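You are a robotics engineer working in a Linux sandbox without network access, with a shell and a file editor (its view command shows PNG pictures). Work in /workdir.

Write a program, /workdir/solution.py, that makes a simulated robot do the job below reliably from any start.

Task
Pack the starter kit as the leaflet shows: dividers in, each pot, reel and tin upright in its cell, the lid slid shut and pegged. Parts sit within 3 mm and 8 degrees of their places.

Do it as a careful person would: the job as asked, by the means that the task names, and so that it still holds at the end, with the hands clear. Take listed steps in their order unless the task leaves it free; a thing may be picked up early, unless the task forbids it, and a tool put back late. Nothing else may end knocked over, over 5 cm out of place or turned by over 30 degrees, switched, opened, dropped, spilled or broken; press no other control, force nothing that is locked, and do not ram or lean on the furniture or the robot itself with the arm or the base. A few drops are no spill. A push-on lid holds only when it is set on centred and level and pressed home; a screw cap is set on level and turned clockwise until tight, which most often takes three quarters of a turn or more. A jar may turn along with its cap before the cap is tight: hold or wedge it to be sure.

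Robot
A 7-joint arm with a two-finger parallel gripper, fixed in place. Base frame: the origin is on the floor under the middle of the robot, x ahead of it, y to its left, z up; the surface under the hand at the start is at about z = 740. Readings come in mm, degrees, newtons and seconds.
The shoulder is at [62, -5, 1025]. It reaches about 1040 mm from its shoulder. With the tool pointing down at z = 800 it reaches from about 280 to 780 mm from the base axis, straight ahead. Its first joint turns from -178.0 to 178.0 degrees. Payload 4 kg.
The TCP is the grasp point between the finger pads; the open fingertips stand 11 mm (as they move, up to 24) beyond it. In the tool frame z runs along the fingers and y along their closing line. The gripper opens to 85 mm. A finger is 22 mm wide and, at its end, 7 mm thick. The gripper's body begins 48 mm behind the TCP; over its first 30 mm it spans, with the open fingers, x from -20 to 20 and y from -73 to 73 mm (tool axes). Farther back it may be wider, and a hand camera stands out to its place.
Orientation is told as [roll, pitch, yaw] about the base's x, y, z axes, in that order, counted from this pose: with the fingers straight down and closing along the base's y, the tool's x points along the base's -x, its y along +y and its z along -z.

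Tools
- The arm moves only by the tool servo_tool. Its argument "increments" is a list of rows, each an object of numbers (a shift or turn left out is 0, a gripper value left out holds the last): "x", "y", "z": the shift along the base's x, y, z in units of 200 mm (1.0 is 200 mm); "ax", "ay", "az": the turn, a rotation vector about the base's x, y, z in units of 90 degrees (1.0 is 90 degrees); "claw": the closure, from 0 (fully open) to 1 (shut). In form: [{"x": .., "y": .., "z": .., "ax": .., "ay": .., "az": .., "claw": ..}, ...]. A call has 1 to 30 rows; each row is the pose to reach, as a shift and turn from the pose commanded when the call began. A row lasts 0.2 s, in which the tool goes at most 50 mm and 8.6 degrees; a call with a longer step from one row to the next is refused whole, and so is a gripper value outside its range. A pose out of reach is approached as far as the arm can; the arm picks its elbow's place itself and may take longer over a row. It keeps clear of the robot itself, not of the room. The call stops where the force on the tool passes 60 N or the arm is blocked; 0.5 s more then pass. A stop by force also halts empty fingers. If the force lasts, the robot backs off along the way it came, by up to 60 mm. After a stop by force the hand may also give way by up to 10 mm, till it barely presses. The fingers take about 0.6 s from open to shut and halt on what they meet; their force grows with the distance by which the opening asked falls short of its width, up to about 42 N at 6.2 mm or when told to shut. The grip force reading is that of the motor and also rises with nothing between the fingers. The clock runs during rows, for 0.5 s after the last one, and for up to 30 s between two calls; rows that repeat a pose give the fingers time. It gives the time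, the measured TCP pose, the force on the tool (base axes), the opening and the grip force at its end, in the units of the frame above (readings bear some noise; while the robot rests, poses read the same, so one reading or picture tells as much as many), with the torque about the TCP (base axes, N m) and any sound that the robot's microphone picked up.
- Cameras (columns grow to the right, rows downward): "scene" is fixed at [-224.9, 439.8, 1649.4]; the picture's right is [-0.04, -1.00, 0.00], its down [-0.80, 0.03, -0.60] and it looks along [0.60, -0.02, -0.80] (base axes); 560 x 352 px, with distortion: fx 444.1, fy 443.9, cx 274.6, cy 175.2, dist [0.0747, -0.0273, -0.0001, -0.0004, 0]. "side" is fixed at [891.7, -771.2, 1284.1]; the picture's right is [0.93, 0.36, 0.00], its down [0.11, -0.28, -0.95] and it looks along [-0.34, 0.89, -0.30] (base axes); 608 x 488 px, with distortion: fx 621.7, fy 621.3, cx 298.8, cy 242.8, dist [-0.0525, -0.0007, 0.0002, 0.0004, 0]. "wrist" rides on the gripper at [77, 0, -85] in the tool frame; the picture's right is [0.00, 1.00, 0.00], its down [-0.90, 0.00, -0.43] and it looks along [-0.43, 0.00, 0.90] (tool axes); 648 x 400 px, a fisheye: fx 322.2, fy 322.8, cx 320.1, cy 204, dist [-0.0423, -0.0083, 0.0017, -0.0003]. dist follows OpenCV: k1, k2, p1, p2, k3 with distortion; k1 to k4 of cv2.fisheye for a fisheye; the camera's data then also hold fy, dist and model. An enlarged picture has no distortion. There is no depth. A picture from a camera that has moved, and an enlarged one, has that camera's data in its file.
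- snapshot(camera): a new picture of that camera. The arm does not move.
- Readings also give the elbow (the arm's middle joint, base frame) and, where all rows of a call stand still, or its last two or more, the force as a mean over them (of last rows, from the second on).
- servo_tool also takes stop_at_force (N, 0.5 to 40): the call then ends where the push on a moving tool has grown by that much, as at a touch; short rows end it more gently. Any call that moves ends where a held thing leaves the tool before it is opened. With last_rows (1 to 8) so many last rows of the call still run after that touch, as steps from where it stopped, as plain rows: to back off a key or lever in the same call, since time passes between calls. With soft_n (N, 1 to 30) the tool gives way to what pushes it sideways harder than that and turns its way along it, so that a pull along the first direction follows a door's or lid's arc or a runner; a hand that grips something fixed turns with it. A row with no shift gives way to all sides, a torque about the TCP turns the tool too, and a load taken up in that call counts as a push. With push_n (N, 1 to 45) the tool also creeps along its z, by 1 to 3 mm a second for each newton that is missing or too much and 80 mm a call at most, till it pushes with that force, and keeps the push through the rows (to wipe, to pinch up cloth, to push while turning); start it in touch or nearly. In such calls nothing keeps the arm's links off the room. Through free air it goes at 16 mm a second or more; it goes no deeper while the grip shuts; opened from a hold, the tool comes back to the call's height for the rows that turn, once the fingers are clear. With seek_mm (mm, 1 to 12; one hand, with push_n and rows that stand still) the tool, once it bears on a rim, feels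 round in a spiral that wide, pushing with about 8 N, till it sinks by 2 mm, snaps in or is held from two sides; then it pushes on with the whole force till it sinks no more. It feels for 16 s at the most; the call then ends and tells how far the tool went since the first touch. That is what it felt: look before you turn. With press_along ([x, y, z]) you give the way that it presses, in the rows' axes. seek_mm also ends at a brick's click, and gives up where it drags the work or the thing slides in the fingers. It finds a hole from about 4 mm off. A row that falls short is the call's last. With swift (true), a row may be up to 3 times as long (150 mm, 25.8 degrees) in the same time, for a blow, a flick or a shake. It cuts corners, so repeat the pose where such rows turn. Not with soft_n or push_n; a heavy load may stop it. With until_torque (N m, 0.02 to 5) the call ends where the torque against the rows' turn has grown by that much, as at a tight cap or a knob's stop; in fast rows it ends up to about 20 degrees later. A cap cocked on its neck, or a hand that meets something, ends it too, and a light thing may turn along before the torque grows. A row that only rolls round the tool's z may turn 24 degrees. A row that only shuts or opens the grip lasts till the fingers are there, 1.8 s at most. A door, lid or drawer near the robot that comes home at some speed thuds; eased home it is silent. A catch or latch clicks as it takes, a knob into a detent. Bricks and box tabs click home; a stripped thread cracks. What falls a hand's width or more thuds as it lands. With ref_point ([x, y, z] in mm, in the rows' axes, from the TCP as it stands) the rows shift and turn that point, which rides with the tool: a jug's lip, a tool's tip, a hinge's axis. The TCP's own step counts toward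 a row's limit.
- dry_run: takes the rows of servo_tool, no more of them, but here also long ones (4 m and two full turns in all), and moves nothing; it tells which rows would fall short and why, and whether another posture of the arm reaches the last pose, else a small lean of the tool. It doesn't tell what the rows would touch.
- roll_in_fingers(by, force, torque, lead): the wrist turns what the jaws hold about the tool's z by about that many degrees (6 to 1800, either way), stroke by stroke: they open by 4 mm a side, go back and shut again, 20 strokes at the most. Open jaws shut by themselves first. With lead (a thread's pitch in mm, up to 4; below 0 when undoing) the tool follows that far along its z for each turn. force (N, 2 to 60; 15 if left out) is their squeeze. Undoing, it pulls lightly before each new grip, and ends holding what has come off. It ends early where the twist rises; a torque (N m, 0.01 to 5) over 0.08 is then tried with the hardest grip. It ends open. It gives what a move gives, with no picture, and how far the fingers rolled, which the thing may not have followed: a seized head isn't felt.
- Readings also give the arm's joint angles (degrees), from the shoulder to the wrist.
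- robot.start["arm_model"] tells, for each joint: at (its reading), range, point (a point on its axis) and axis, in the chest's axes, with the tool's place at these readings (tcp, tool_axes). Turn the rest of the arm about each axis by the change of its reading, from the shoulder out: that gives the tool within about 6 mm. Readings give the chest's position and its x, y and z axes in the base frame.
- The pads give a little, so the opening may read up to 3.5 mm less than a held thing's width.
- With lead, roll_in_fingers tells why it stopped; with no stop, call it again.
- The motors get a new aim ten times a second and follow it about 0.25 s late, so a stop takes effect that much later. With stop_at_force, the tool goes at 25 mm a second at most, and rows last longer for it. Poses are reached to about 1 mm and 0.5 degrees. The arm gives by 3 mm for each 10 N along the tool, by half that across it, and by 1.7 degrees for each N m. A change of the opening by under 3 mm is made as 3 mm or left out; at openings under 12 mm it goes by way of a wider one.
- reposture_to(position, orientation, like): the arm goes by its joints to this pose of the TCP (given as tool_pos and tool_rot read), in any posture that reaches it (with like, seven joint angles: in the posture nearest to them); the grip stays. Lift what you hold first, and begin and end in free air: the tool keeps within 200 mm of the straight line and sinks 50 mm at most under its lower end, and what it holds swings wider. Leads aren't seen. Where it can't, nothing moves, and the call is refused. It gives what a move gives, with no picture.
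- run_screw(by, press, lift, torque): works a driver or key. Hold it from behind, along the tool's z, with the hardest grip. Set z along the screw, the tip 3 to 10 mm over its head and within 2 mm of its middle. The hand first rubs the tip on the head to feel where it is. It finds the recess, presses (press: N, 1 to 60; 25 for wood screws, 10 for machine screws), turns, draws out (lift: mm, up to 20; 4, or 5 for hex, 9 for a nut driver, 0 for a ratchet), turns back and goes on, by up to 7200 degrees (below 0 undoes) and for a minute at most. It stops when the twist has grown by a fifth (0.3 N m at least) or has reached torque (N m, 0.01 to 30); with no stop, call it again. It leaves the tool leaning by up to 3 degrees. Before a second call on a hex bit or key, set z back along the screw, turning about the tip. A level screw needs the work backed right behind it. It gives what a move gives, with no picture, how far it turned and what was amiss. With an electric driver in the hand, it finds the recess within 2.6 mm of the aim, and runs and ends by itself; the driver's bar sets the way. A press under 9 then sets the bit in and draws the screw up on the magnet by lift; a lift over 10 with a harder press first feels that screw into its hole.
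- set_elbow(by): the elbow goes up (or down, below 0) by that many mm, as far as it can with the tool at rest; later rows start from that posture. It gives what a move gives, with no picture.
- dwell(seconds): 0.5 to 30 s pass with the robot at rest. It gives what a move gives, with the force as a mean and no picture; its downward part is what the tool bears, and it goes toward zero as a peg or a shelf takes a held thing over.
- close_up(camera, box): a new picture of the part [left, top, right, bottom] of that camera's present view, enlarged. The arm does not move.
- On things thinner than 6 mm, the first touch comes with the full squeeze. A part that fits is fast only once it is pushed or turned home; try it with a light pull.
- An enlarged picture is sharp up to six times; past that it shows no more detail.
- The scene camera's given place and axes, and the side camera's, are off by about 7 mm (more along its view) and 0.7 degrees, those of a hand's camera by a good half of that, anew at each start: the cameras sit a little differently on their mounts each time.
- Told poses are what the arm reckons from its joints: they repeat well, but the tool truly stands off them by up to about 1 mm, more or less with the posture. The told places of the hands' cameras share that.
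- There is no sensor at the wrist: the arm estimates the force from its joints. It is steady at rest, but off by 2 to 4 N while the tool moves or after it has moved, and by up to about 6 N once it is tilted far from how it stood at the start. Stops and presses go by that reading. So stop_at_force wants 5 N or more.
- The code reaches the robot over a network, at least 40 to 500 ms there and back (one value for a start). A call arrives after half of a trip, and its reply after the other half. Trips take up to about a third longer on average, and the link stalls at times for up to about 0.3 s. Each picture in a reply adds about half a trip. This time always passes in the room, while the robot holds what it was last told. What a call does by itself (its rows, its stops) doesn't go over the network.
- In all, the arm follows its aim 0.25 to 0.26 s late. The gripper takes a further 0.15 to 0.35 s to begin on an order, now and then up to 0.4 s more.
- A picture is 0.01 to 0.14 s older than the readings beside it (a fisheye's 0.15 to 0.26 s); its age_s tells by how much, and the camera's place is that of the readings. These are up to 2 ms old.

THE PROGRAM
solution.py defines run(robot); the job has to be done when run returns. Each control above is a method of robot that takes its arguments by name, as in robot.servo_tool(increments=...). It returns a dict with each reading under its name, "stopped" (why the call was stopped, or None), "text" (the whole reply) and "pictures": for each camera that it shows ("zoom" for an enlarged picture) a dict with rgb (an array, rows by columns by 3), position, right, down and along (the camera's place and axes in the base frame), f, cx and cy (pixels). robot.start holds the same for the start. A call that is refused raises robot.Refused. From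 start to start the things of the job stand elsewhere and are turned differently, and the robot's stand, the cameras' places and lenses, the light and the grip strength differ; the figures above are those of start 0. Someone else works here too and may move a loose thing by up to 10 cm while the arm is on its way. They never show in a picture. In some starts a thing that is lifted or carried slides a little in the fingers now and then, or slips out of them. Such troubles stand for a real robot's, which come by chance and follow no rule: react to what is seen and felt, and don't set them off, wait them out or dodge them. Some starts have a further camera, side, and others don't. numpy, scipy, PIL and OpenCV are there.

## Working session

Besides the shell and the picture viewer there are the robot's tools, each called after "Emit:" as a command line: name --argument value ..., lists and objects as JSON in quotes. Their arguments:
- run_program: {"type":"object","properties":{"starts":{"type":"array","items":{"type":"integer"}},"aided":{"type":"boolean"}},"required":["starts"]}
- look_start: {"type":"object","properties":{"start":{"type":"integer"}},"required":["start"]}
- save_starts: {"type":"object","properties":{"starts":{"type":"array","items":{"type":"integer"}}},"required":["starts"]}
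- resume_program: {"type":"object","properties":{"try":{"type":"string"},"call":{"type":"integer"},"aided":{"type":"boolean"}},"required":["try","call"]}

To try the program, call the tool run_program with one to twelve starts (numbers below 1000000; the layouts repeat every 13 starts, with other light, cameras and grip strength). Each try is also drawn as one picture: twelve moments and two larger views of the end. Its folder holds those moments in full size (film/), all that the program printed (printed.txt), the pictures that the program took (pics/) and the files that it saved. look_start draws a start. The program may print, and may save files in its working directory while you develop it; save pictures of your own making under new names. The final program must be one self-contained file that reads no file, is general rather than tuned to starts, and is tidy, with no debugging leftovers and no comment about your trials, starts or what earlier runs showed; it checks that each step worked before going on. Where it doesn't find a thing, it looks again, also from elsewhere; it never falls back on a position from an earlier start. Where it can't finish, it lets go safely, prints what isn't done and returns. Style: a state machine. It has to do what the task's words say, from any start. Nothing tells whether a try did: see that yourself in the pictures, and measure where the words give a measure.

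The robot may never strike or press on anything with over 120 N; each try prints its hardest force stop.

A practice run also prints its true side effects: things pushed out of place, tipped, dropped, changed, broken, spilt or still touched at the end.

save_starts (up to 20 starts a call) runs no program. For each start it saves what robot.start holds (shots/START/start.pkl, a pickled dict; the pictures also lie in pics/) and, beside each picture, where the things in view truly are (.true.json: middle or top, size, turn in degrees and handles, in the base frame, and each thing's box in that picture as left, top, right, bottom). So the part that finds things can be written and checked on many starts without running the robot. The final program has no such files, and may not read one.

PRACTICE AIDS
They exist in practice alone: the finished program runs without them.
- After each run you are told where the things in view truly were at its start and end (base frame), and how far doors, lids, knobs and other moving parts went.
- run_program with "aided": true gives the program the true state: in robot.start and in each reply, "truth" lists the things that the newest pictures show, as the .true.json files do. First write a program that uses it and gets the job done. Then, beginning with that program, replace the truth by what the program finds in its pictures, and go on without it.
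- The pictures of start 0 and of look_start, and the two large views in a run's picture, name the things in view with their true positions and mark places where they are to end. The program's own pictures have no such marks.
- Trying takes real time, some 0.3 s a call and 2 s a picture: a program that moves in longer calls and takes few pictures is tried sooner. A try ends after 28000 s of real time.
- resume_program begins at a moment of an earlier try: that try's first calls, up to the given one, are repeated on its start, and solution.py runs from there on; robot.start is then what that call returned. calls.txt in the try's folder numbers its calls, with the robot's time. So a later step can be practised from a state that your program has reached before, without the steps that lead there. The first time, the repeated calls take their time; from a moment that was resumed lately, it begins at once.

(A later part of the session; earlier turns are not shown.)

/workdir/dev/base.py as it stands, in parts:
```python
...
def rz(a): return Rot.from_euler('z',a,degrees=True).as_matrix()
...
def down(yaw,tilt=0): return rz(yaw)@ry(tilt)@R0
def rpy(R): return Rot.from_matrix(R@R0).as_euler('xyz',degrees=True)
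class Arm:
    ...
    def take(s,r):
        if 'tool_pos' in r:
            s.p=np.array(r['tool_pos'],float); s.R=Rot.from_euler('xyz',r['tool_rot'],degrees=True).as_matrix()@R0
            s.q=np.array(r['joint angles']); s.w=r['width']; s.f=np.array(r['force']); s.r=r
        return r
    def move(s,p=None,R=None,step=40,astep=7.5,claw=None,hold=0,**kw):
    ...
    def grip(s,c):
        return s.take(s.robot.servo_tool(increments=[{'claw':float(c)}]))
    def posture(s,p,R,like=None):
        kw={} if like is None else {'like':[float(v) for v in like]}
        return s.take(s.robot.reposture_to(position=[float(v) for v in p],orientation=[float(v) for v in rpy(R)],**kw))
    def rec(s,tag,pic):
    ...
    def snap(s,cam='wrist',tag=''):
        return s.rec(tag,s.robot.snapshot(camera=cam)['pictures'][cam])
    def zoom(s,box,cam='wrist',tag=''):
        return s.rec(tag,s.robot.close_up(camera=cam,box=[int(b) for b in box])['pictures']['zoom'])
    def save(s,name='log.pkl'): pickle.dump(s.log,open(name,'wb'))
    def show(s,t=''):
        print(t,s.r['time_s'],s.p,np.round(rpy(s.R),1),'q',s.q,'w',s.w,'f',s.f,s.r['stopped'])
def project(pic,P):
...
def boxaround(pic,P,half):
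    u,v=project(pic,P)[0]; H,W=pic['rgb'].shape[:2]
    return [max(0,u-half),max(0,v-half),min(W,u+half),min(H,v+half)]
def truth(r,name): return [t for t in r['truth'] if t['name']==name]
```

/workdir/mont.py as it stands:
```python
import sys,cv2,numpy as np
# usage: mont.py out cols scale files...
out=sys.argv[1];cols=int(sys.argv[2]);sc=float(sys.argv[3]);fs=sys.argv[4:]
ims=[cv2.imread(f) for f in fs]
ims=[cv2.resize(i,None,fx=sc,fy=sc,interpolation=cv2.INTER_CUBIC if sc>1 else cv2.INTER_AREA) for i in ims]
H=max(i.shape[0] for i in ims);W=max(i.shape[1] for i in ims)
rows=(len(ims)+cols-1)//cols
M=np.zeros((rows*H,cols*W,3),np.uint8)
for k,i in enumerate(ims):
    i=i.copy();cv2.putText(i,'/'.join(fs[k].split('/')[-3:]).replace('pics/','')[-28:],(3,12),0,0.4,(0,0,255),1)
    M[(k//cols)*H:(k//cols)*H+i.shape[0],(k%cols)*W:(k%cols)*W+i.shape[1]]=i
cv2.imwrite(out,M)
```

Emit:
run_program --starts '[5]' --aided true

```text
start 5: the program ran to its end; ended at 65 s after 50 calls; force stops 0; side effects: none; picture: runs/004_start5/film.png
truly, at the start (base frame, mm): kit box middle [463.0, 376.0, 771.0], turned -44.0 degrees; long divider middle [655.0, 149.0, 759.0], turned -27.0 degrees; short divider middle [606.0, 52.0, 759.0], turned -27.0 degrees; short divider middle [623.0, 84.0, 759.0], turned -27.0 degrees; short divider middle [639.0, 116.0, 759.0], turned -27.0 degrees; red bead pot middle [354.0, 317.0, 760.0], turned 62.0 degrees; yellow bead pot middle [93.0, 534.0, 760.0], turned -5.0 degrees; green bead pot middle [162.0, 573.0, 760.0], turned 152.0 degrees; purple bead pot middle [527.0, 487.0, 760.0], turned -47.0 degrees; pink bead pot middle [227.0, 445.0, 760.0], turned 23.0 degrees; white thread reel middle [248.0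, 537.0, 760.0], turned 37.0 degrees; blue thread reel middle [397.0, 638.0, 760.0], turned -27.0 degrees; clasp tin middle [490.0, 556.0, 759.0], turned -12.0 degrees; sliding lid middle [799.0, 229.0, 752.0], turned -44.0 degrees; locking peg middle [583.0, 482.0, 756.0], turned -159.0 degrees; peg block middle [445.0, 219.0, 751.0], turned -45.0 degrees
truly, at the end (base frame, mm): kit box middle [463.0, 376.0, 771.0], turned -44.0 degrees; long divider middle [655.0, 149.0, 759.0], turned -27.0 degrees; short divider middle [606.0, 52.0, 759.0], turned -27.0 degrees; short divider middle [623.0, 84.0, 759.0], turned -27.0 degrees; short divider middle [639.0, 116.0, 759.0], turned -27.0 degrees; red bead pot middle [354.0, 317.0, 760.0], turned 62.0 degrees; yellow bead pot middle [93.0, 534.0, 760.0], turned -5.0 degrees; green bead pot middle [162.0, 573.0, 760.0], turned 152.0 degrees; purple bead pot middle [527.0, 487.0, 760.0], turned -47.0 degrees; pink bead pot middle [227.0, 445.0, 760.0], turned 23.0 degrees; white thread reel middle [248.0, 537.0, 760.0], turned 37.0 degrees; blue thread reel middle [397.0, 638.0, 760.0], turned -27.0 degrees; clasp tin middle [490.0, 556.0, 759.0], turned -12.0 degrees; sliding lid middle [799.0, 229.0, 752.0], turned -44.0 degrees; locking peg middle [583.0, 482.0, 756.0], turned -159.0 degrees; peg block middle [445.0, 219.0, 751.0], turned -45.0 degrees
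  85.6] w 85.2 f [-0.3  1.7  0.8] None
   again 19.1 [462.5 376.2 930.6] [ -0.1  -0.2 -44.3] q [ 34.6  39.2 -15.7  73.2  10.7  69.   85. ] w 85.2 f [-0.8  1.4  1.6] None
 23.6 [463.5 375.8 929.9] [  -0.2   -0.2 -133.8] q [45.4 38.1  4.9 73.6 -3.5 68.6  6. ] w 85.2 f [-1.3  0.4  0.1] None
   again 24.9 [462.5 376.1 930. ] [ 2.000e-01  1.000e-01 -1.342e+02] q [45.9 37.9  5.2 74.1 -3.2 68.1  5.2] w 85.2 f [-1.2  0.3  0.3] None
 29.4 [463.  376.  929.8] [ -0.3   0.  136.1] q [ 57.7  39.3  27.2  75.  -18.   69.6 -73.5] w 85.2 f [-1.2 -0.9  0.4] None
   again 30.7 [463.2 375.7 929.4] [  0.2   0.3 136.1] q [ 57.7  39.6  27.3  74.3 -17.8  70.4 -73.7] w 85.2 f [-1.2 -1.5  0.2] None
 33.2 [463.3 375.7 860.5] [  0.2  -0.2 136.1] q [ 57.4  44.2  26.7  79.8 -21.2  61.2 -70.8] w 85.2 f [-0.2  0.1  0.1] None
   again 34.4 [462.2 376.4 860. ] [-2.000e-01 -1.000e-01  1.358e+02] q [ 57.8  43.9  26.8  80.4 -21.2  60.4 -71.2] w 85.2 f [0.4 0.4 0.5] None
 39.1 [463.3 376.1 860.1] [ 2.000e-01  1.000e-01 -1.339e+02] q [44.5 42.4  2.7 79.4 -2.  58.2  4.7] w 85.2 f [ 0.2 -1.3  0.2] None
   again 40.4 [463.4 376.  859.9] [  -0.3   -0.2 -134. ] q [44.1 42.6  2.5 79.1 -2.3 58.5  5. ] w 85.2 f [-0.5 -1.2 -0.2] None
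 45.0 [462.8 376.2 860.4] [  0.2   0.2 -44.2] q [ 31.9  44.3 -19.8  78.9  15.8  59.4  81.3] w 85.2 f [ 0.  -0.3  0.6] None
   again 46.3 [462.8 375.5 859. ] [ -0.2   0.1 -43.9] q [ 32.   44.5 -19.8  78.8  15.9  59.6  81.5] w 85.2 f [ 0.1 -0.8  0.8] None
 49.0 [528.1 313.8 829.9] [  0.   -0.1 -43.8] q [ 23.3  48.1 -19.6  77.5  17.3  57.3  89.9] w 85.2 f [-0.8  0.1 -0.5] None
   again 50.2 [527.9 313.8 830.2] [  0.   -0.2 -43.8] q [ 23.4  48.  -19.5  77.6  17.4  57.3  89.9] w 85.2 f [-0.6 -0.1 -0.7] None
 56.2 [429.2 407.8 830.7] [ 0.   0.  91.9] q [  16.2   85.3 -101.9   79.8   87.5  102.6  175.1] w 85.2 f [-0.9 -0.4 -0.4] None
   again 57.3 [428.9 407.6 830.5] [ 0.   0.1 92.3] q [  17.7   89.9 -109.3   79.8   93.4  109.   175.3] w 85.2 f [-0.8 -0.2  0.1] None
 59.4 [428.9 407.6 830.5] [-0.1  0.1 92.3] q [  17.7   89.8 -109.2   79.9   93.4  109.   175.2] w 85.2 f [-0.5  0.   0.2] None
   again 60.4 [428.8 407.6 830.5] [-0.1  0.1 92.3] q [  17.7   89.9 -109.2   79.9   93.4  109.   175.2] w 85.2 f [-0.6  0.   0.1] None
 62.5 [428.8 407.6 830.5] [-0.1  0.1 92.3] q [  17.7   89.9 -109.2   79.9   93.4  109.   175.2] w 85.2 f [-0.7  0.   0.3] None
   again 63.5 [428.8 407.6 830.5] [-0.1  0.1 92.3] q [  17.7   89.9 -109.2   79.9   93.4  109.   175.2] w 85.2 f [-0.6  0.   0.1] None
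```

```bash
cd /workdir; ls runs/004_start5 runs/004_start5/pics | head -80 | tr '\n' ' '; python3 -c "
import pickle,cv2,numpy as np
L=pickle.load(open('runs/004_start5/log.pkl','rb'))
for i,l in enumerate(L): print(i,l['tag'],l['pic']['rgb'].shape,l['pic']['f'],l['pic'].get('model'))
"; head -12 runs/004_start5/printed.txt
```

```text
runs/004_start5: calls.txt film film.png log.pkl pics printed.txt solution.py  runs/004_start5/pics: 000_scene.json 000_scene.png 000_side.json 000_side.png 000_wrist.json 000_wrist.png 003_wrist.json 003_wrist.png 004_scene.json 004_scene.png 005_zoom.json 005_zoom.png 006_side.json 006_side.png 007_zoom.json 007_zoom.png 010_wrist.json 010_wrist.png 011_zoom.json 011_zoom.png 015_wrist.json 015_wrist.png 017_zoom.json 017_zoom.png 021_wrist.json 021_wrist.png 022_zoom.json 022_zoom.png 026_wrist.json 026_wrist.png 027_zoom.json 027_zoom.png 030_wrist.json 030_wrist.png 031_zoom.json 031_zoom.png 035_wrist.json 035_wrist.png 036_zoom.json 036_zoom.png 040_wrist.json 040_wrist.png 041_zoom.json 041_zoom.png 045_wrist.json 045_wrist.png 046_zoom.json 046_zoom.png 050_wrist.json 050_wrist.png 051_zoom.json 051_zoom.png 054_wrist.json 054_wrist.png 055_zoom.json 055_zoom.png 059_wrist.json 059_wrist.png 060_zoom.json 060_zoom.png 0  (400, 648, 3) 322.2 fisheye
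1  (352, 560, 3) 337.0 radial
2  (350, 560, 3) 799.4 None
3  (488, 608, 3) 466.7 radial
4  (486, 608, 3) 1492.6 None
5  (400, 648, 3) 322.2 fisheye
6 (0, 0, 930, -90) (648, 648, 3) 543.0 None
7  (400, 648, 3) 322.2 fisheye
8 (0, 0, 930, 0) (648, 648, 3) 543.0 None
9  (400, 648, 3) 322.2 fisheye
10 (0, 0, 930, -90) (648, 648, 3) 543.0 None
11  (400, 648, 3) 322.2 fisheye
12 (0, 0, 930, -180) (648, 648, 3) 543.0 None
13  (400, 648, 3) 322.2 fisheye
14 (0, 0, 860, -180) (648, 648, 3) 543.0 None
15  (400, 648, 3) 322.2 fisheye
16 (0, 0, 860, -90) (648, 648, 3) 543.0 None
17  (400, 648, 3) 322.2 fisheye
18 (0, 0, 860, 0) (648, 648, 3) 543.0 None
19  (400, 648, 3) 322.2 fisheye
20 (90, 0, 830, 0) (648, 648, 3) 543.0 None
21  (400, 648, 3) 322.2 fisheye
22 (-90, 0, 830, -180) (648, 648, 3) 543.0 None
23  (400, 648, 3) 322.2 fisheye
24 (90, 0, 830, -90) (648, 648, 3) 543.0 None
25  (400, 648, 3) 322.2 fisheye
26 (90, 0, 830, -180) (648, 648, 3) 543.0 None
post 8.1 [463.1 376.3 999.7] [-1.000e-01 -3.000e-01 -1.367e+02] q [46.5 35.4  7.1 65.5 -4.2 79.6  3.3] w 85.2 f [-0.5 -0.4 -0.1] None
 12.1 [462.9 375.6 930.3] [   0.     0.  -134.4] q [46.1 37.9  5.9 73.9 -3.8 68.4  5.6] w 85.2 f [0.  0.5 0.2] None
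   again 13.3 [462.5 375.9 930. ] [-1.000e-01  5.000e-01 -1.339e+02] q [45.9 37.6  5.6 74.6 -3.9 67.6  6.2] w 85.2 f [-0.1  0.6  0.5] None
 17.9 [463.9 376.2 929.8] [  0.4   0.  -43.7] q [ 34.2  39.1 -15.9  73.7  10.7  68.3  85.6] w 85.2 f [-0.3  1.7  0.8] None
   again 19.1 [462.5 376.2 930.6] [ -0.1  -0.2 -44.3] q [ 34.6  39.2 -15.7  73.2  10.7  69.   85. ] w 85.2 f [-0.8  1.4  1.6] None
 23.6 [463.5 375.8 929.9] [  -0.2   -0.2 -133.8] q [45.4 38.1  4.9 73.6 -3.5 68.6  6. ] w 85.2 f [-1.3  0.4  0.1] None
   again 24.9 [462.5 376.1 930. ] [ 2.000e-01  1.000e-01 -1.342e+02] q [45.9 37.9  5.2 74.1 -3.2 68.1  5.2] w 85.2 f [-1.2  0.3  0.3] None
 29.4 [463.  376.  929.8] [ -0.3   0.  136.1] q [ 57.7  39.3  27.2  75.  -18.   69.6 -73.5] w 85.2 f [-1.2 -0.9  0.4] None
   again 30.7 [463.2 375.7 929.4] [  0.2   0.3 136.1] q [ 57.7  39.6  27.3  74.3 -17.8  70.4 -73.7] w 85.2 f [-1.2 -1.5  0.2] None
 33.2 [463.3 375.7 860.5] [  0.2  -0.2 136.1] q [ 57.4  44.2  26.7  79.8 -21.2  61.2 -70.8] w 85.2 f [-0.2  0.1  0.1] None
   again 34.4 [462.2 376.4 860. ] [-2.000e-01 -1.000e-01  1.358e+02] q [ 57.8  43.9  26.8  80.4 -21.2  60.4 -71.2] w 85.2 f [0.4 0.4 0.5] None
 39.1 [463.3 376.1 860.1] [ 2.000e-01  1.000e-01 -1.339e+02] q [44.5 42.4  2.7 79.4 -2.  58.2  4.7] w 85.2 f [ 0.2 -1.3  0.2] None
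```

```bash
cd /workdir; P=runs/004_start5/pics; python3 mont.py v/m.png 3 1 $P/005_zoom.png $P/007_zoom.png $P/035_wrist.png $P/011_zoom.png $P/041_zoom.png $P/046_zoom.png
```

```text
(no output)
```

View /workdir/v/m.png

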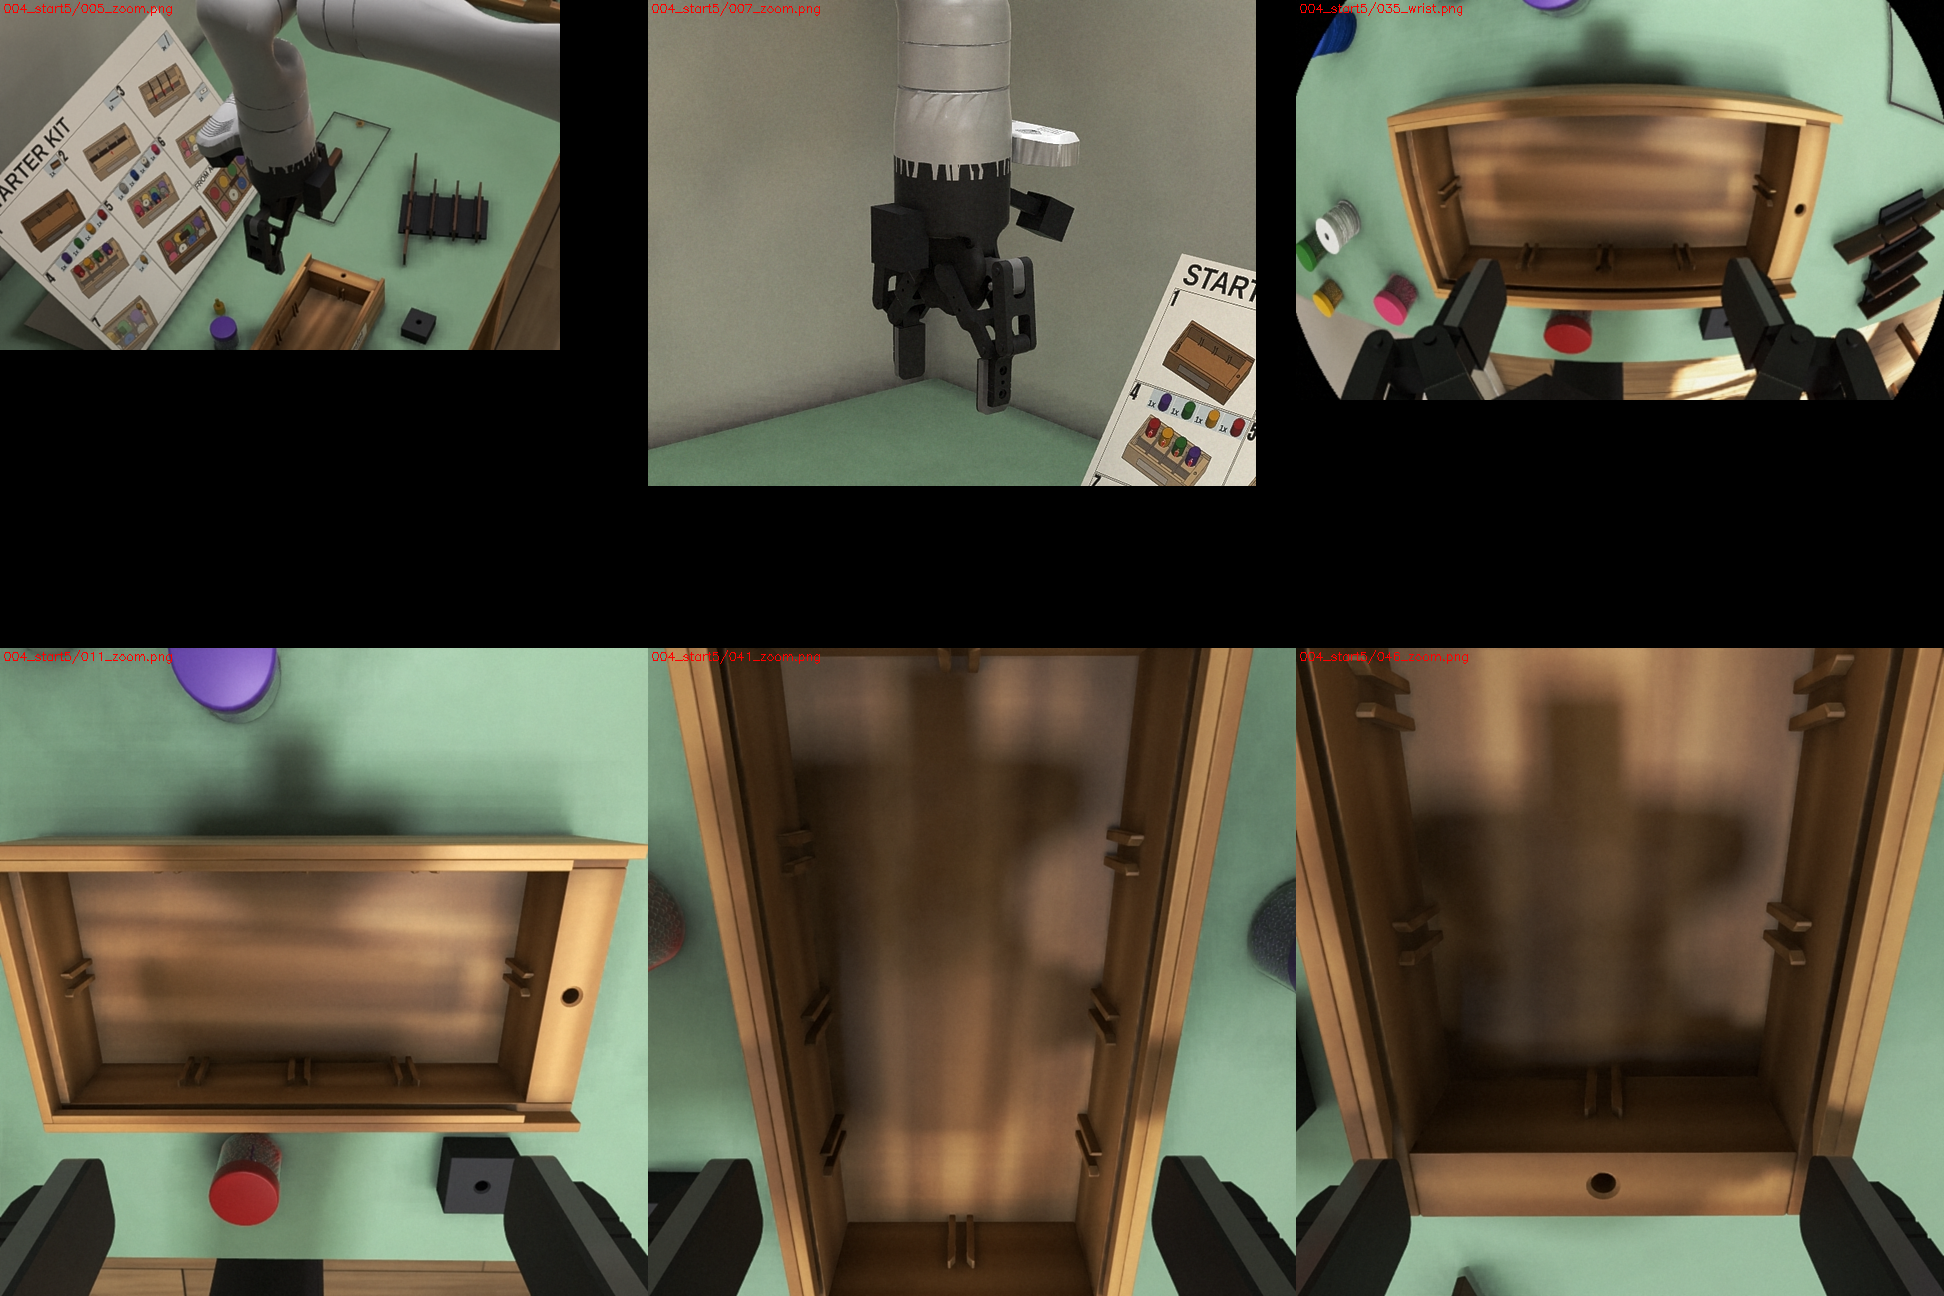

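```bash
cd /workdir; cat > dev/vis0.py <<'EOF'
import numpy as np, cv2, pickle
from scipy.spatial.transform import Rotation as Rot
from scipy.optimize import least_squares
from scipy.ndimage import gaussian_filter1d
exec(open('/workdir/dev/base.py').read())
def corrected(pic,cal):
    A=np.c_[pic['right'],pic['down'],pic['along']]
    u,_,vt=np.linalg.svd(A);A=u@vt
    B=A@Rot.from_rotvec(np.radians(cal[3:6])).as_matrix()
    q=dict(pic); q['position']=pic['position']+A@cal[:3]; q['right'],q['down'],q['along']=B.T
    return q
def ray(pic,uv):
    uv=np.atleast_2d(uv).astype(float)
    u=(uv[:,0]-pic['cx'])/pic['f']; v=(uv[:,1]-pic['cy'])/pic.get('fy',pic['f'])
    if pic.get('model')=='fisheye':
        td=np.hypot(u,v)+1e-12; th=td.copy(); k=pic['dist']
        for _ in range(10): th=td/(1+k[0]*th**2+k[1]*th**4+k[2]*th**6+k[3]*th**8)
        d=np.c_[u/td*np.sin(th),v/td*np.sin(th),np.cos(th)]
    else: d=np.c_[u,v,np.ones(len(u))]
    d=d@np.array([pic['right'],pic['down'],pic['along']]); return d/np.linalg.norm(d,axis=1)[:,None]
def ortho(pic,o,ex,ey,xr,yr,res):
    xs=np.arange(xr[0],xr[1],res); ys=np.arange(yr[1],yr[0],-res)
    X,Y=np.meshgrid(xs,ys); P=o+X.reshape(-1,1)*ex+Y.reshape(-1,1)*ey
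    uv=project(pic,P).astype(np.float32).reshape(*X.shape,2)
    return cv2.remap(pic['rgb'],uv[...,0],uv[...,1],cv2.INTER_CUBIC)
def grid(im,xr,yr,res,step=10,gain=1.0):
    im=np.clip(255*(im/255.*gain)**0.8,0,255).astype(np.uint8)[:,:,::-1].copy()
    for x in np.arange(np.ceil(xr[0]/step)*step,xr[1],step):
        u=int(round((x-xr[0])/res)); cv2.line(im,(u,0),(u,8),(255,255,0),1); cv2.putText(im,'%g'%x,(u-8,20),0,0.35,(255,255,0),1)
        for y in np.arange(np.ceil(yr[0]/step)*step,yr[1],step):
            v=int(round((yr[1]-y)/res)); im[max(v-1,0):v+1,max(u-1,0):u+1]=(255,255,0)
    for y in np.arange(np.ceil(yr[0]/step)*step,yr[1],step):
        v=int(round((yr[1]-y)/res)); cv2.line(im,(0,v),(8,v),(255,255,0),1); cv2.putText(im,'%g'%y,(10,v+4),0,0.35,(255,255,0),1)
    return im
def chan(pic,kind):
    key='_'+kind
    if key not in pic:
        f=pic['rgb'].astype(np.float32)+8
        pic[key]={'wood':lambda:np.log(f[...,0]/f[...,1])*3,'lum':lambda:np.log(f.sum(2))}[kind]()
    return pic[key]
def search(pic,cpic,P,D,kind,pol,r):
    # P points, D edge dirs (3d); normal = D rotated; pol sign along normal (left to right of D in image)
    uv=project(cpic,P); t=project(cpic,P+D*0.5)-uv; t/=np.linalg.norm(t,axis=1)[:,None]; n=np.c_[-t[:,1],t[:,0]]
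    s=np.arange(-r-2,r+2.01,0.5); a=np.arange(-2,2.1,1)
    G=uv[:,None,None]+s[None,:,None,None]*n[:,None,None]+a[None,None,:,None]*t[:,None,None]
    G=G.astype(np.float32).reshape(len(P),-1,2)
    v=cv2.remap(chan(pic,kind),G[...,0],G[...,1],cv2.INTER_LINEAR,borderValue=float('nan')).reshape(len(P),len(s),-1).mean(2)
    g=gaussian_filter1d(v,1.5,axis=1,order=1)*2
    g=np.abs(g) if pol==0 else g*pol
    ok=np.isfinite(g).all(1); g=np.nan_to_num(g)
    k=g[:,4:-4].argmax(1)+4; i=np.arange(len(P)); a,b,c=g[i,k-1],g[i,k],g[i,k+1]
    ok&=(b>=a)&(b>=c)&(b>0.03)
    off=s[k]+0.25*(a-c)/np.minimum(a-2*b+c,-1e-9)
    return uv+off[:,None]*n,n,ok,b
EOF
cat > dev/g1.py <<'EOF'
exec(open('/workdir/dev/vis0.py').read())
L=pickle.load(open('runs/004_start5/log.pkl','rb'))
V=[l['pic'] for l in L if l['pic'].get('model') is None and l['pic']['rgb'].shape[0]==648]
V+=[l['pic'] for l in L if l['pic'].get('model')=='fisheye']
# params: cal6, x,y,yaw, W, L, H
def segs(x):
    hw,hl,H=x[9:12]
    return [((-hl+3,hw,H),(hl-3,hw,H),-1),((-hl+3,-hw,H),(hl-3,-hw,H),1),((-hl,-hw+3,H),(-hl,hw-3,H),-1)]
def pts(x,k,n=30):
    a,b,pol=segs(x)[k]; a=np.array(a);b=np.array(b); R=rz(x[8])
    P=(a+np.linspace(0,1,n)[:,None]*(b-a))@R.T+[x[6],x[7],740]; return P,R@(b-a)/np.linalg.norm(b-a),pol
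x=np.r_[np.zeros(6),463,376,-44,61,121.5,63]
for r in [25,12,6,3,2]:
    obs=[]
    for vi,p in enumerate(V):
        cp=corrected(p,x[:6]); cl=rz(-x[8])@(cp['position']-[x[6],x[7],740])
        for k in range(3):
            if k==0 and cl[1]>55 or k==1 and cl[1]<-55 or k==2 and cl[0]<-115: continue
            P,D,pol=pts(x,k); uv,n,ok,b=search(p,cp,P,D[None],'wood',-pol,r)
            ok&=((P-cp['position'])@cp['along']>20)&(b>0.1)
            if ok.sum()>3: obs.append((vi,k,uv,n,ok))
    def res(x):
        cps=[corrected(p,x[:6]) for p in V]
        return np.concatenate([((project(cps[vi],pts(x,k)[0])-uv)*n).sum(1)[ok] for vi,k,uv,n,ok in obs]+[[(x[10]-121.5)*10,(x[11]-63)*3]])
    s=least_squares(res,x,loss='soft_l1',f_scale=0.5); x=s.x
    print(r,np.round(x,2),len(s.fun),np.median(np.abs(s.fun)))
cps=[corrected(p,x[:6]) for p in V]
for vi,k,uv,n,ok in obs: print((vi,k),ok.sum(),np.round(np.median(((project(cps[vi],pts(x,k)[0])-uv)*n).sum(1)[ok]),2),end='; ')
np.save('v/x5.npy',x)
EOF
python3 dev/g1.py
```

```text
25 [ 8.6000e-01 -1.3700e+00  2.6600e+00 -3.7000e-01  1.6000e-01  4.2000e-01
  4.6274e+02  3.7577e+02 -4.4300e+01  6.1180e+01  1.2150e+02  6.2980e+01] 1168 0.330781451587024
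12 [ 8.4000e-01 -1.4400e+00  2.5700e+00 -3.8000e-01  1.7000e-01  3.9000e-01
  4.6272e+02  3.7579e+02 -4.4270e+01  6.1210e+01  1.2150e+02  6.2980e+01] 1167 0.3162475176577982
6 [ 8.3000e-01 -1.4400e+00  2.5700e+00 -3.8000e-01  1.7000e-01  3.9000e-01
  4.6273e+02  3.7578e+02 -4.4270e+01  6.1210e+01  1.2150e+02  6.2980e+01] 1175 0.31384199194001866
3 [ 8.1000e-01 -1.4000e+00  2.7600e+00 -3.6000e-01  1.8000e-01  4.0000e-01
  4.6283e+02  3.7570e+02 -4.4280e+01  6.1150e+01  1.2150e+02  6.2980e+01] 1190 0.3184117217346696
2 [ 8.2000e-01 -1.4000e+00  2.7600e+00 -3.6000e-01  1.8000e-01  3.9000e-01
  4.6283e+02  3.7570e+02 -4.4280e+01  6.1150e+01  1.2150e+02  6.2980e+01] 1187 0.31755840406749636
(0, 1) 30 -0.31; (0, 2) 18 0.14; (1, 0) 29 1.03; (1, 1) 29 0.39; (2, 1) 29 -0.51; (2, 2) 17 0.19; (3, 0) 29 -0.4; (3, 1) 29 -0.2; (3, 2) 30 -0.05; (4, 0) 23 -1.08; (4, 1) 23 -0.57; (5, 1) 17 0.53; (6, 0) 23 -0.67; (6, 1) 23 -0.02; (7, 0) 10 0.71; (7, 1) 7 0.18; (8, 0) 4 1.54; (8, 1) 16 0.26; (9, 0) 4 1.07; (9, 1) 16 -0.04; (10, 0) 4 1.04; (10, 1) 16 -0.08; (11, 1) 30 0.5; (11, 2) 30 -0.03; (12, 1) 28 0.32; (12, 2) 30 0.27; (13, 0) 30 0.18; (13, 1) 30 -0.18; (14, 1) 30 0.18; (14, 2) 30 0.36; (15, 0) 30 0.36; (15, 1) 30 0.23; (15, 2) 30 -0.18; (16, 0) 28 -0.17; (16, 1) 28 0.18; (16, 2) 30 -0.31; (17, 1) 21 0.65; (17, 2) 30 0.44; (18, 0) 28 -0.33; (18, 1) 28 -0.26; (19, 0) 14 -0.01; (19, 1) 14 0.17; (20, 0) 27 0.1; (20, 1) 19 -0.11; (20, 2) 24 -0.4; (21, 0) 27 0.23; (21, 1) 19 -0.16; (21, 2) 24 -0.41; (22, 0) 27 0.23; (22, 1) 19 -0.13; (22, 2) 24 -0.42; 
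```

```bash
cd /workdir; cat > dev/g2.py <<'EOF'
exec(open('/workdir/dev/vis0.py').read())
L=pickle.load(open('runs/004_start5/log.pkl','rb'))
x=np.load('v/x5.npy'); R=rz(x[8]); o=np.array([x[6],x[7],740])
def ov(i,o2,ex,ey,xr,yr,res,gain=1.3):
    p=corrected(L[i]['pic'],x[:6]); print(i,np.round(R.T@(p['position']-o),1))
    return grid(ortho(p,o+R@o2,R@ex,R@ey,xr,yr,res),xr,yr,res,gain=gain)
X,Y,Z=np.eye(3)
a=ov(10,63*Z,X,Y,(-130,130),(-70,70),0.2)
b=ov(16,-53*Y,X,Z,(-130,130),(0,70),0.2,2)
c=ov(20,106*X,Y,Z,(-65,65),(0,70),0.2,2.5)
d=ov(14,-106*X,Y,Z,(-65,65),(0,70),0.2,2.5)
cv2.imwrite('v/m.png',np.vstack([a,b,np.hstack([c,d])]))
EOF
python3 dev/g2.py
```

```text
10 [-1.000e-01  7.660e+01  2.716e+02]
16 [  1.3  77.9 201.6]
20 [ 12.6   1.3 171.7]
14 [ 76.1  -1.2 201.4]
```

View /workdir/v/m.png

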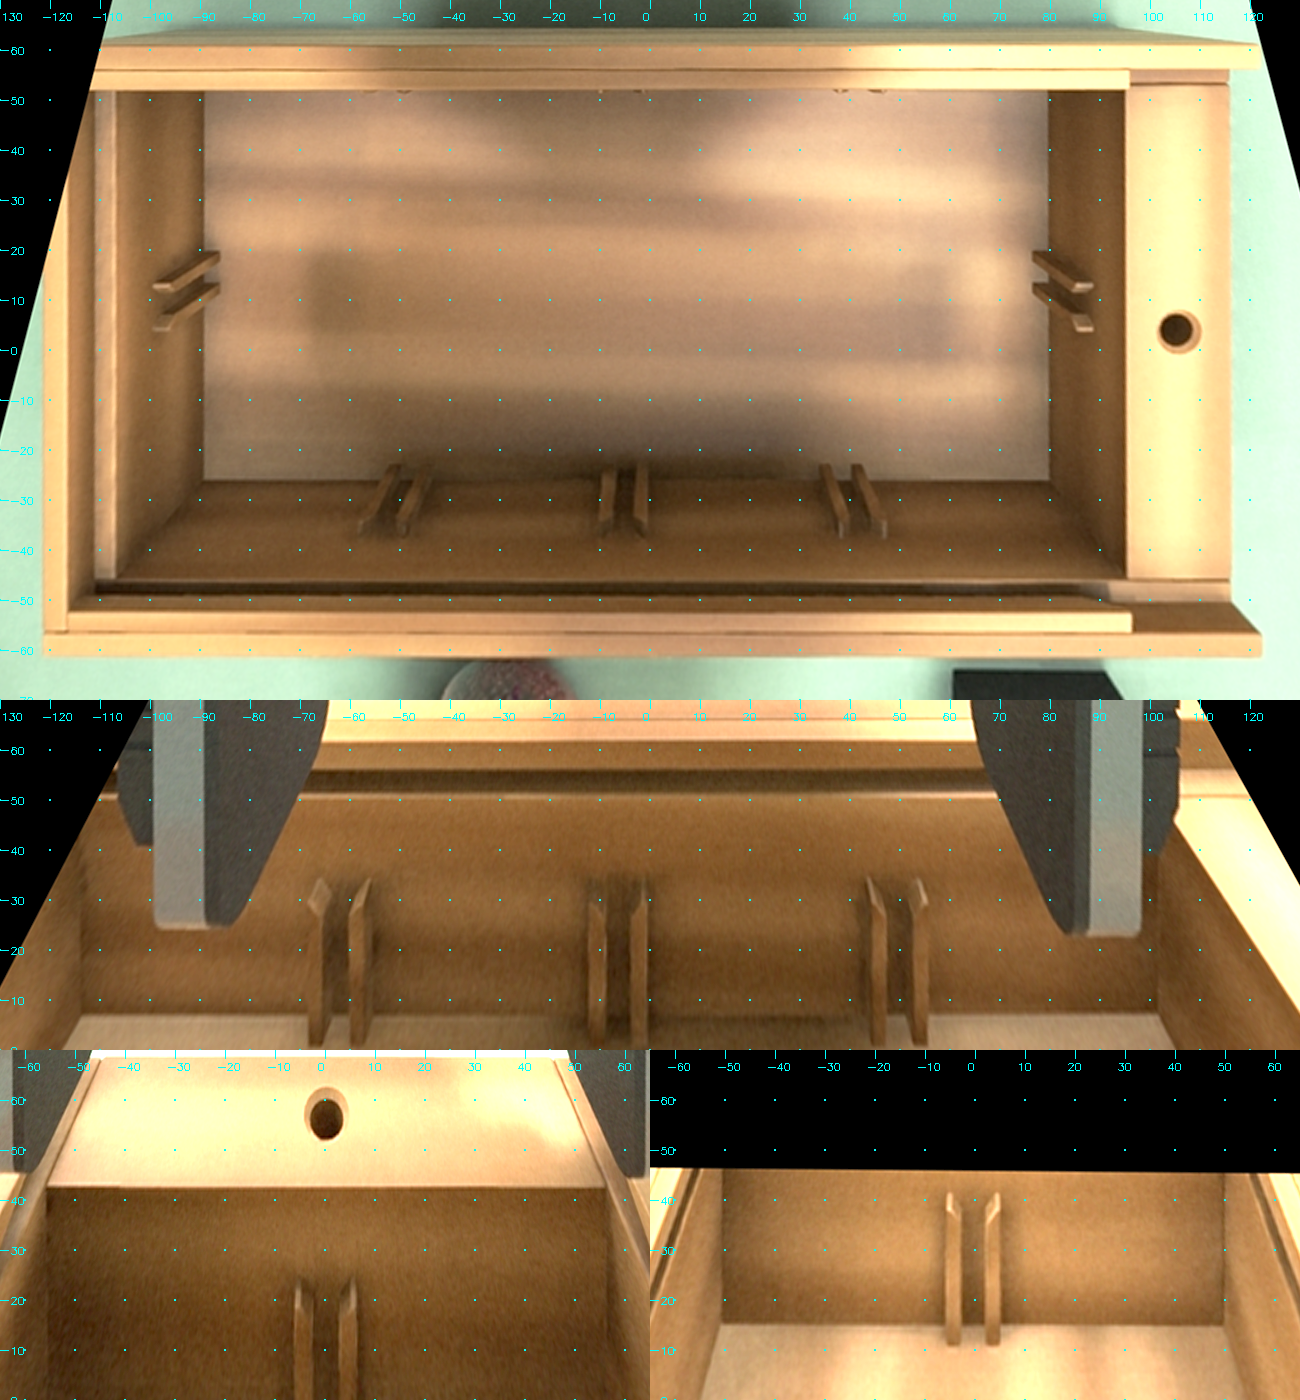

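```bash
cd /workdir; cat > dev/e2.py <<'EOF'
np.set_printoptions(suppress=True,precision=2,linewidth=200)
def run(robot):
    a=Arm(robot); S=robot.start
    def azim(p): return np.degrees(np.arctan2(p[1],p[0]-62))
    def raw(rows,**kw): return a.take(robot.servo_tool(increments=rows,**kw))
    P=np.array([463,376,900.]); az=azim(P)
    a.posture(P,down(az-180),like=[az,20,0,80,0,80,0]); a.show('post')
    def sh(t): print(t,a.r['time_s'],a.p,rpy(a.R),a.f)
    for k in range(3): raw([{}]); sh('zero')
    for k in range(6): raw([{'x':0.3/200}]); sh('x+.3')
    for k in range(6): raw([{'x':-0.3/200}]); sh('x-.3')
    for k in range(6): raw([{'z':-2/200}]); sh('z-2')
    for k in range(4): raw([{'az':0.2/90}]); sh('az+.2')
    for k in range(4): raw([{'z':-10/200*i/10} for i in range(1,11)]); sh('z-10 slow')
    for k in range(2): a.take(robot.dwell(seconds=1)); sh('dwell')
    for k in range(4): raw([{'z':10/200}]*3); sh('z+10')
    # fingers
    cam=S['pictures']['side']; d=a.p-cam['position']; yaw=np.degrees(np.arctan2(d[1],d[0]))
    print('side',cam['position'],yaw)
    P=np.array([560,100,1080.]); d=P-cam['position']; yaw=np.degrees(np.arctan2(d[1],d[0])); el=np.degrees(np.arctan2(-d[2],np.hypot(d[0],d[1])))
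    print(yaw,el)
    a.move([463,376,1080]); a.move(P,down(yaw)); a.show()
    p=a.snap('side')
    for c in [0,0.55,0.8,1.0]:
        a.grip(c); a.show(str(c)); a.zoom(boxaround(p,a.p+[0,0,25],45),'side',tag='fing%g'%c); a.snap(tag='fing%g'%c)
    a.grip(0.55); a.move(P,down(yaw+90)); a.zoom(boxaround(p,a.p+[0,0,25],45),'side',tag='fingside'); a.zoom(boxaround(p,a.p+[0,0,90],70),'side',tag='fingside')
    a.grip(0)
    def look(name,dz,dyaw=0,half=60,k=0,back=0,off=0):
        t=truth(S,name)[k]; c=np.array(t['centre']); az=azim(c); R=down(az-180+dyaw)
        P=np.array([c[0],c[1],740+dz]); P[:2]-=back*np.array([np.cos(np.radians(az)),np.sin(np.radians(az))])
        a.move([a.p[0],a.p[1],max(a.p[2],900)]); a.move([P[0],P[1],900],R); a.move(P,R,hold=1); a.show(name)
        p=a.snap(tag=name); a.zoom(boxaround(p,c,half),tag=name)
    look('short divider',90,0,110,1); look('short divider',90,-70,110,1); look('long divider',90,70,140)
    look('peg block',70)
    look('sliding lid',140,0,170,back=90); look('sliding lid',140,-60,170,back=90)
    look('locking peg',70,0,40); look('locking peg',70,80,40)
    for n in ['purple bead pot','clasp tin','blue thread reel','white thread reel']: look(n,70,0,80)
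    a.save()
EOF
cat dev/base.py dev/e2.py > solution.py
```

```text
(no output)
```

Emit:
run_program --starts '[5]' --aided true

```text
start 5: the program ran to its end; ended at 162 s after 116 calls; force stops 0; side effects: none; picture: runs/005_start5/film.png
truly, at the start (base frame, mm): kit box middle [463.0, 376.0, 771.0], turned -44.0 degrees; long divider middle [655.0, 149.0, 759.0], turned -27.0 degrees; short divider middle [606.0, 52.0, 759.0], turned -27.0 degrees; short divider middle [623.0, 84.0, 759.0], turned -27.0 degrees; short divider middle [639.0, 116.0, 759.0], turned -27.0 degrees; red bead pot middle [354.0, 317.0, 760.0], turned 62.0 degrees; yellow bead pot middle [93.0, 534.0, 760.0], turned -5.0 degrees; green bead pot middle [162.0, 573.0, 760.0], turned 152.0 degrees; purple bead pot middle [527.0, 487.0, 760.0], turned -47.0 degrees; pink bead pot middle [227.0, 445.0, 760.0], turned 23.0 degrees; white thread reel middle [248.0, 537.0, 760.0], turned 37.0 degrees; blue thread reel middle [397.0, 638.0, 760.0], turned -27.0 degrees; clasp tin middle [490.0, 556.0, 759.0], turned -12.0 degrees; sliding lid middle [799.0, 229.0, 752.0], turned -44.0 degrees; locking peg middle [583.0, 482.0, 756.0], turned -159.0 degrees; peg block middle [445.0, 219.0, 751.0], turned -45.0 degrees
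truly, at the end (base frame, mm): kit box middle [463.0, 376.0, 771.0], turned -44.0 degrees; long divider middle [655.0, 149.0, 759.0], turned -27.0 degrees; short divider middle [606.0, 52.0, 759.0], turned -27.0 degrees; short divider middle [623.0, 84.0, 759.0], turned -27.0 degrees; short divider middle [639.0, 116.0, 759.0], turned -27.0 degrees; red bead pot middle [354.0, 317.0, 760.0], turned 62.0 degrees; yellow bead pot middle [93.0, 534.0, 760.0], turned -5.0 degrees; green bead pot middle [162.0, 573.0, 760.0], turned 152.0 degrees; purple bead pot middle [527.0, 487.0, 760.0], turned -47.0 degrees; pink bead pot middle [227.0, 445.0, 760.0], turned 23.0 degrees; white thread reel middle [248.0, 537.0, 760.0], turned 37.0 degrees; blue thread reel middle [397.0, 638.0, 760.0], turned -27.0 degrees; clasp tin middle [490.0, 556.0, 759.0], turned -12.0 degrees; sliding lid middle [799.0, 229.0, 752.0], turned -44.0 degrees; locking peg middle [583.0, 482.0, 756.0], turned -159.0 degrees; peg block middle [445.0, 219.0, 751.0], turned -45.0 degrees
[   0.1   -0.2 -136.2] [0.3 0.9 0.3]
z+10 53.8 [462.7 376.4 878.3] [   0.1   -0.2 -136.2] [-0.4  0.8 -0.2]
z+10 55.2 [462.9 376.2 888.7] [   0.1   -0.2 -136.2] [-0.5  0.6 -0.2]
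side [ 552.9 -606.  1315. ] 95.23545137875949
89.42381540894591 18.409730570765063
 61.6 [ 560.   100.5 1079.6] [-0.2 -0.3 89.7] q [ 29.1  29.1  33.1  65.  -15.7  89.8 -89.7] w 85.2 f [0.5 1.  0.7] None
0 63.1 [ 560.2  100.  1079.7] [-0.2 -0.2 89.7] q [ 29.1  29.1  33.1  65.  -15.6  89.8 -89.7] w 85.2 f [0.4 0.4 0.3] None
0.55 66.0 [ 560.2  100.  1079.7] [-0.2 -0.2 89.7] q [ 29.1  29.1  33.1  65.  -15.6  89.8 -89.7] w 38.8 f [0.2 0.4 0.3] None
0.8 68.6 [ 560.2  100.  1079.7] [-0.2 -0.2 89.7] q [ 29.1  29.1  33.1  65.  -15.6  89.8 -89.7] w 16.8 f [0.3 0.4 0.1] None
1.0 71.0 [ 560.2  100.1 1079.7] [-0.2 -0.2 89.7] q [ 29.1  29.1  33.1  65.  -15.6  89.8 -89.7] w 0.0 f [0.4 0.6 0.3] None
short divider 83.7 [621.7  84.9 829.9] [   0.2    0.2 -171.2] q [13.9 46.6  9.8 77.5 -8.3 56.3  6.3] w 85.2 f [-1.2  0.4 -0.2] None
short divider 90.3 [622.9  83.8 829.8] [  0.2   0.1 118.7] q [ 22.3  48.6  26.3  77.2 -22.5  59.6 -53.6] w 85.2 f [ 0.  -0.1 -0.2] None
long divider 98.9 [655.4 148.5 830.5] [ -0.1   0.2 -96. ] q [10.5 52.7 -7.  64.2  5.9 63.4 66.6] w 85.2 f [-0.8  0.3  0.2] None
peg block 105.2 [445.4 218.9 809.4] [  -0.2   -0.1 -150. ] q [ 32.1  36.    4.1 105.5  -4.3  38.7   4.6] w 85.2 f [0.7 0.  0.6] None
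sliding lid 111.5 [712.6 202.7 880.6] [   0.2   -0.1 -162.8] q [19.2 61.8  7.7 34.3 -6.7 84.2  2.3] w 85.2 f [-1.6 -1.9  0.7] None
sliding lid 117.4 [712.9 202.7 879.8] [  0.5   0.2 137.1] q [ 21.4  62.3  16.   33.8 -13.8  85.2 -55.5] w 85.2 f [0.4 0.5 0.3] None
locking peg 124.5 [583.5 481.3 808.9] [   0.    -0.3 -137.3] q [ 44.7  72.   11.8  24.6 -11.3  84.2   2.9] w 85.2 f [ 0.1 -0.4 -1.8] None
locking peg 131.9 [583.7 481.7 809.5] [  0.1   0.3 -57.3] q [ 53.1  75.8  61.2  27.2 -58.4  90.2  93.3] w 85.2 f [ 0.  -0.4  0.8] None
purple bead pot 139.6 [526.6 487.1 809.1] [   0.     0.2 -133.5] q [ 64.6  71.6  63.9  46.9 -58.9  84.7  23.1] w 85.2 f [-0.5  0.1 -1. ] None
clasp tin 144.9 [490.5 556.1 809.7] [  -0.4    0.  -127.7] q [ 64.7  74.9  62.8  32.1 -59.5  89.4  15.8] w 85.2 f [-0.8 -0.9  0.1] None
blue thread reel 152.0 [396.9 637.9 810.3] [  -0.2   -0.2 -117.9] q [ 69.2  78.4  64.6  17.2 -62.7  94.1   8.4] w 85.2 f [ 0.  -0.1 -0.4] None
white thread reel 160.7 [247.6 537.  809.5] [   0.     0.  -108.8] q [102.2  65.1  69.7  79.2 -60.9  76.7  40.2] w 85.2 f [-0.2 -1.1  0.8] None
```

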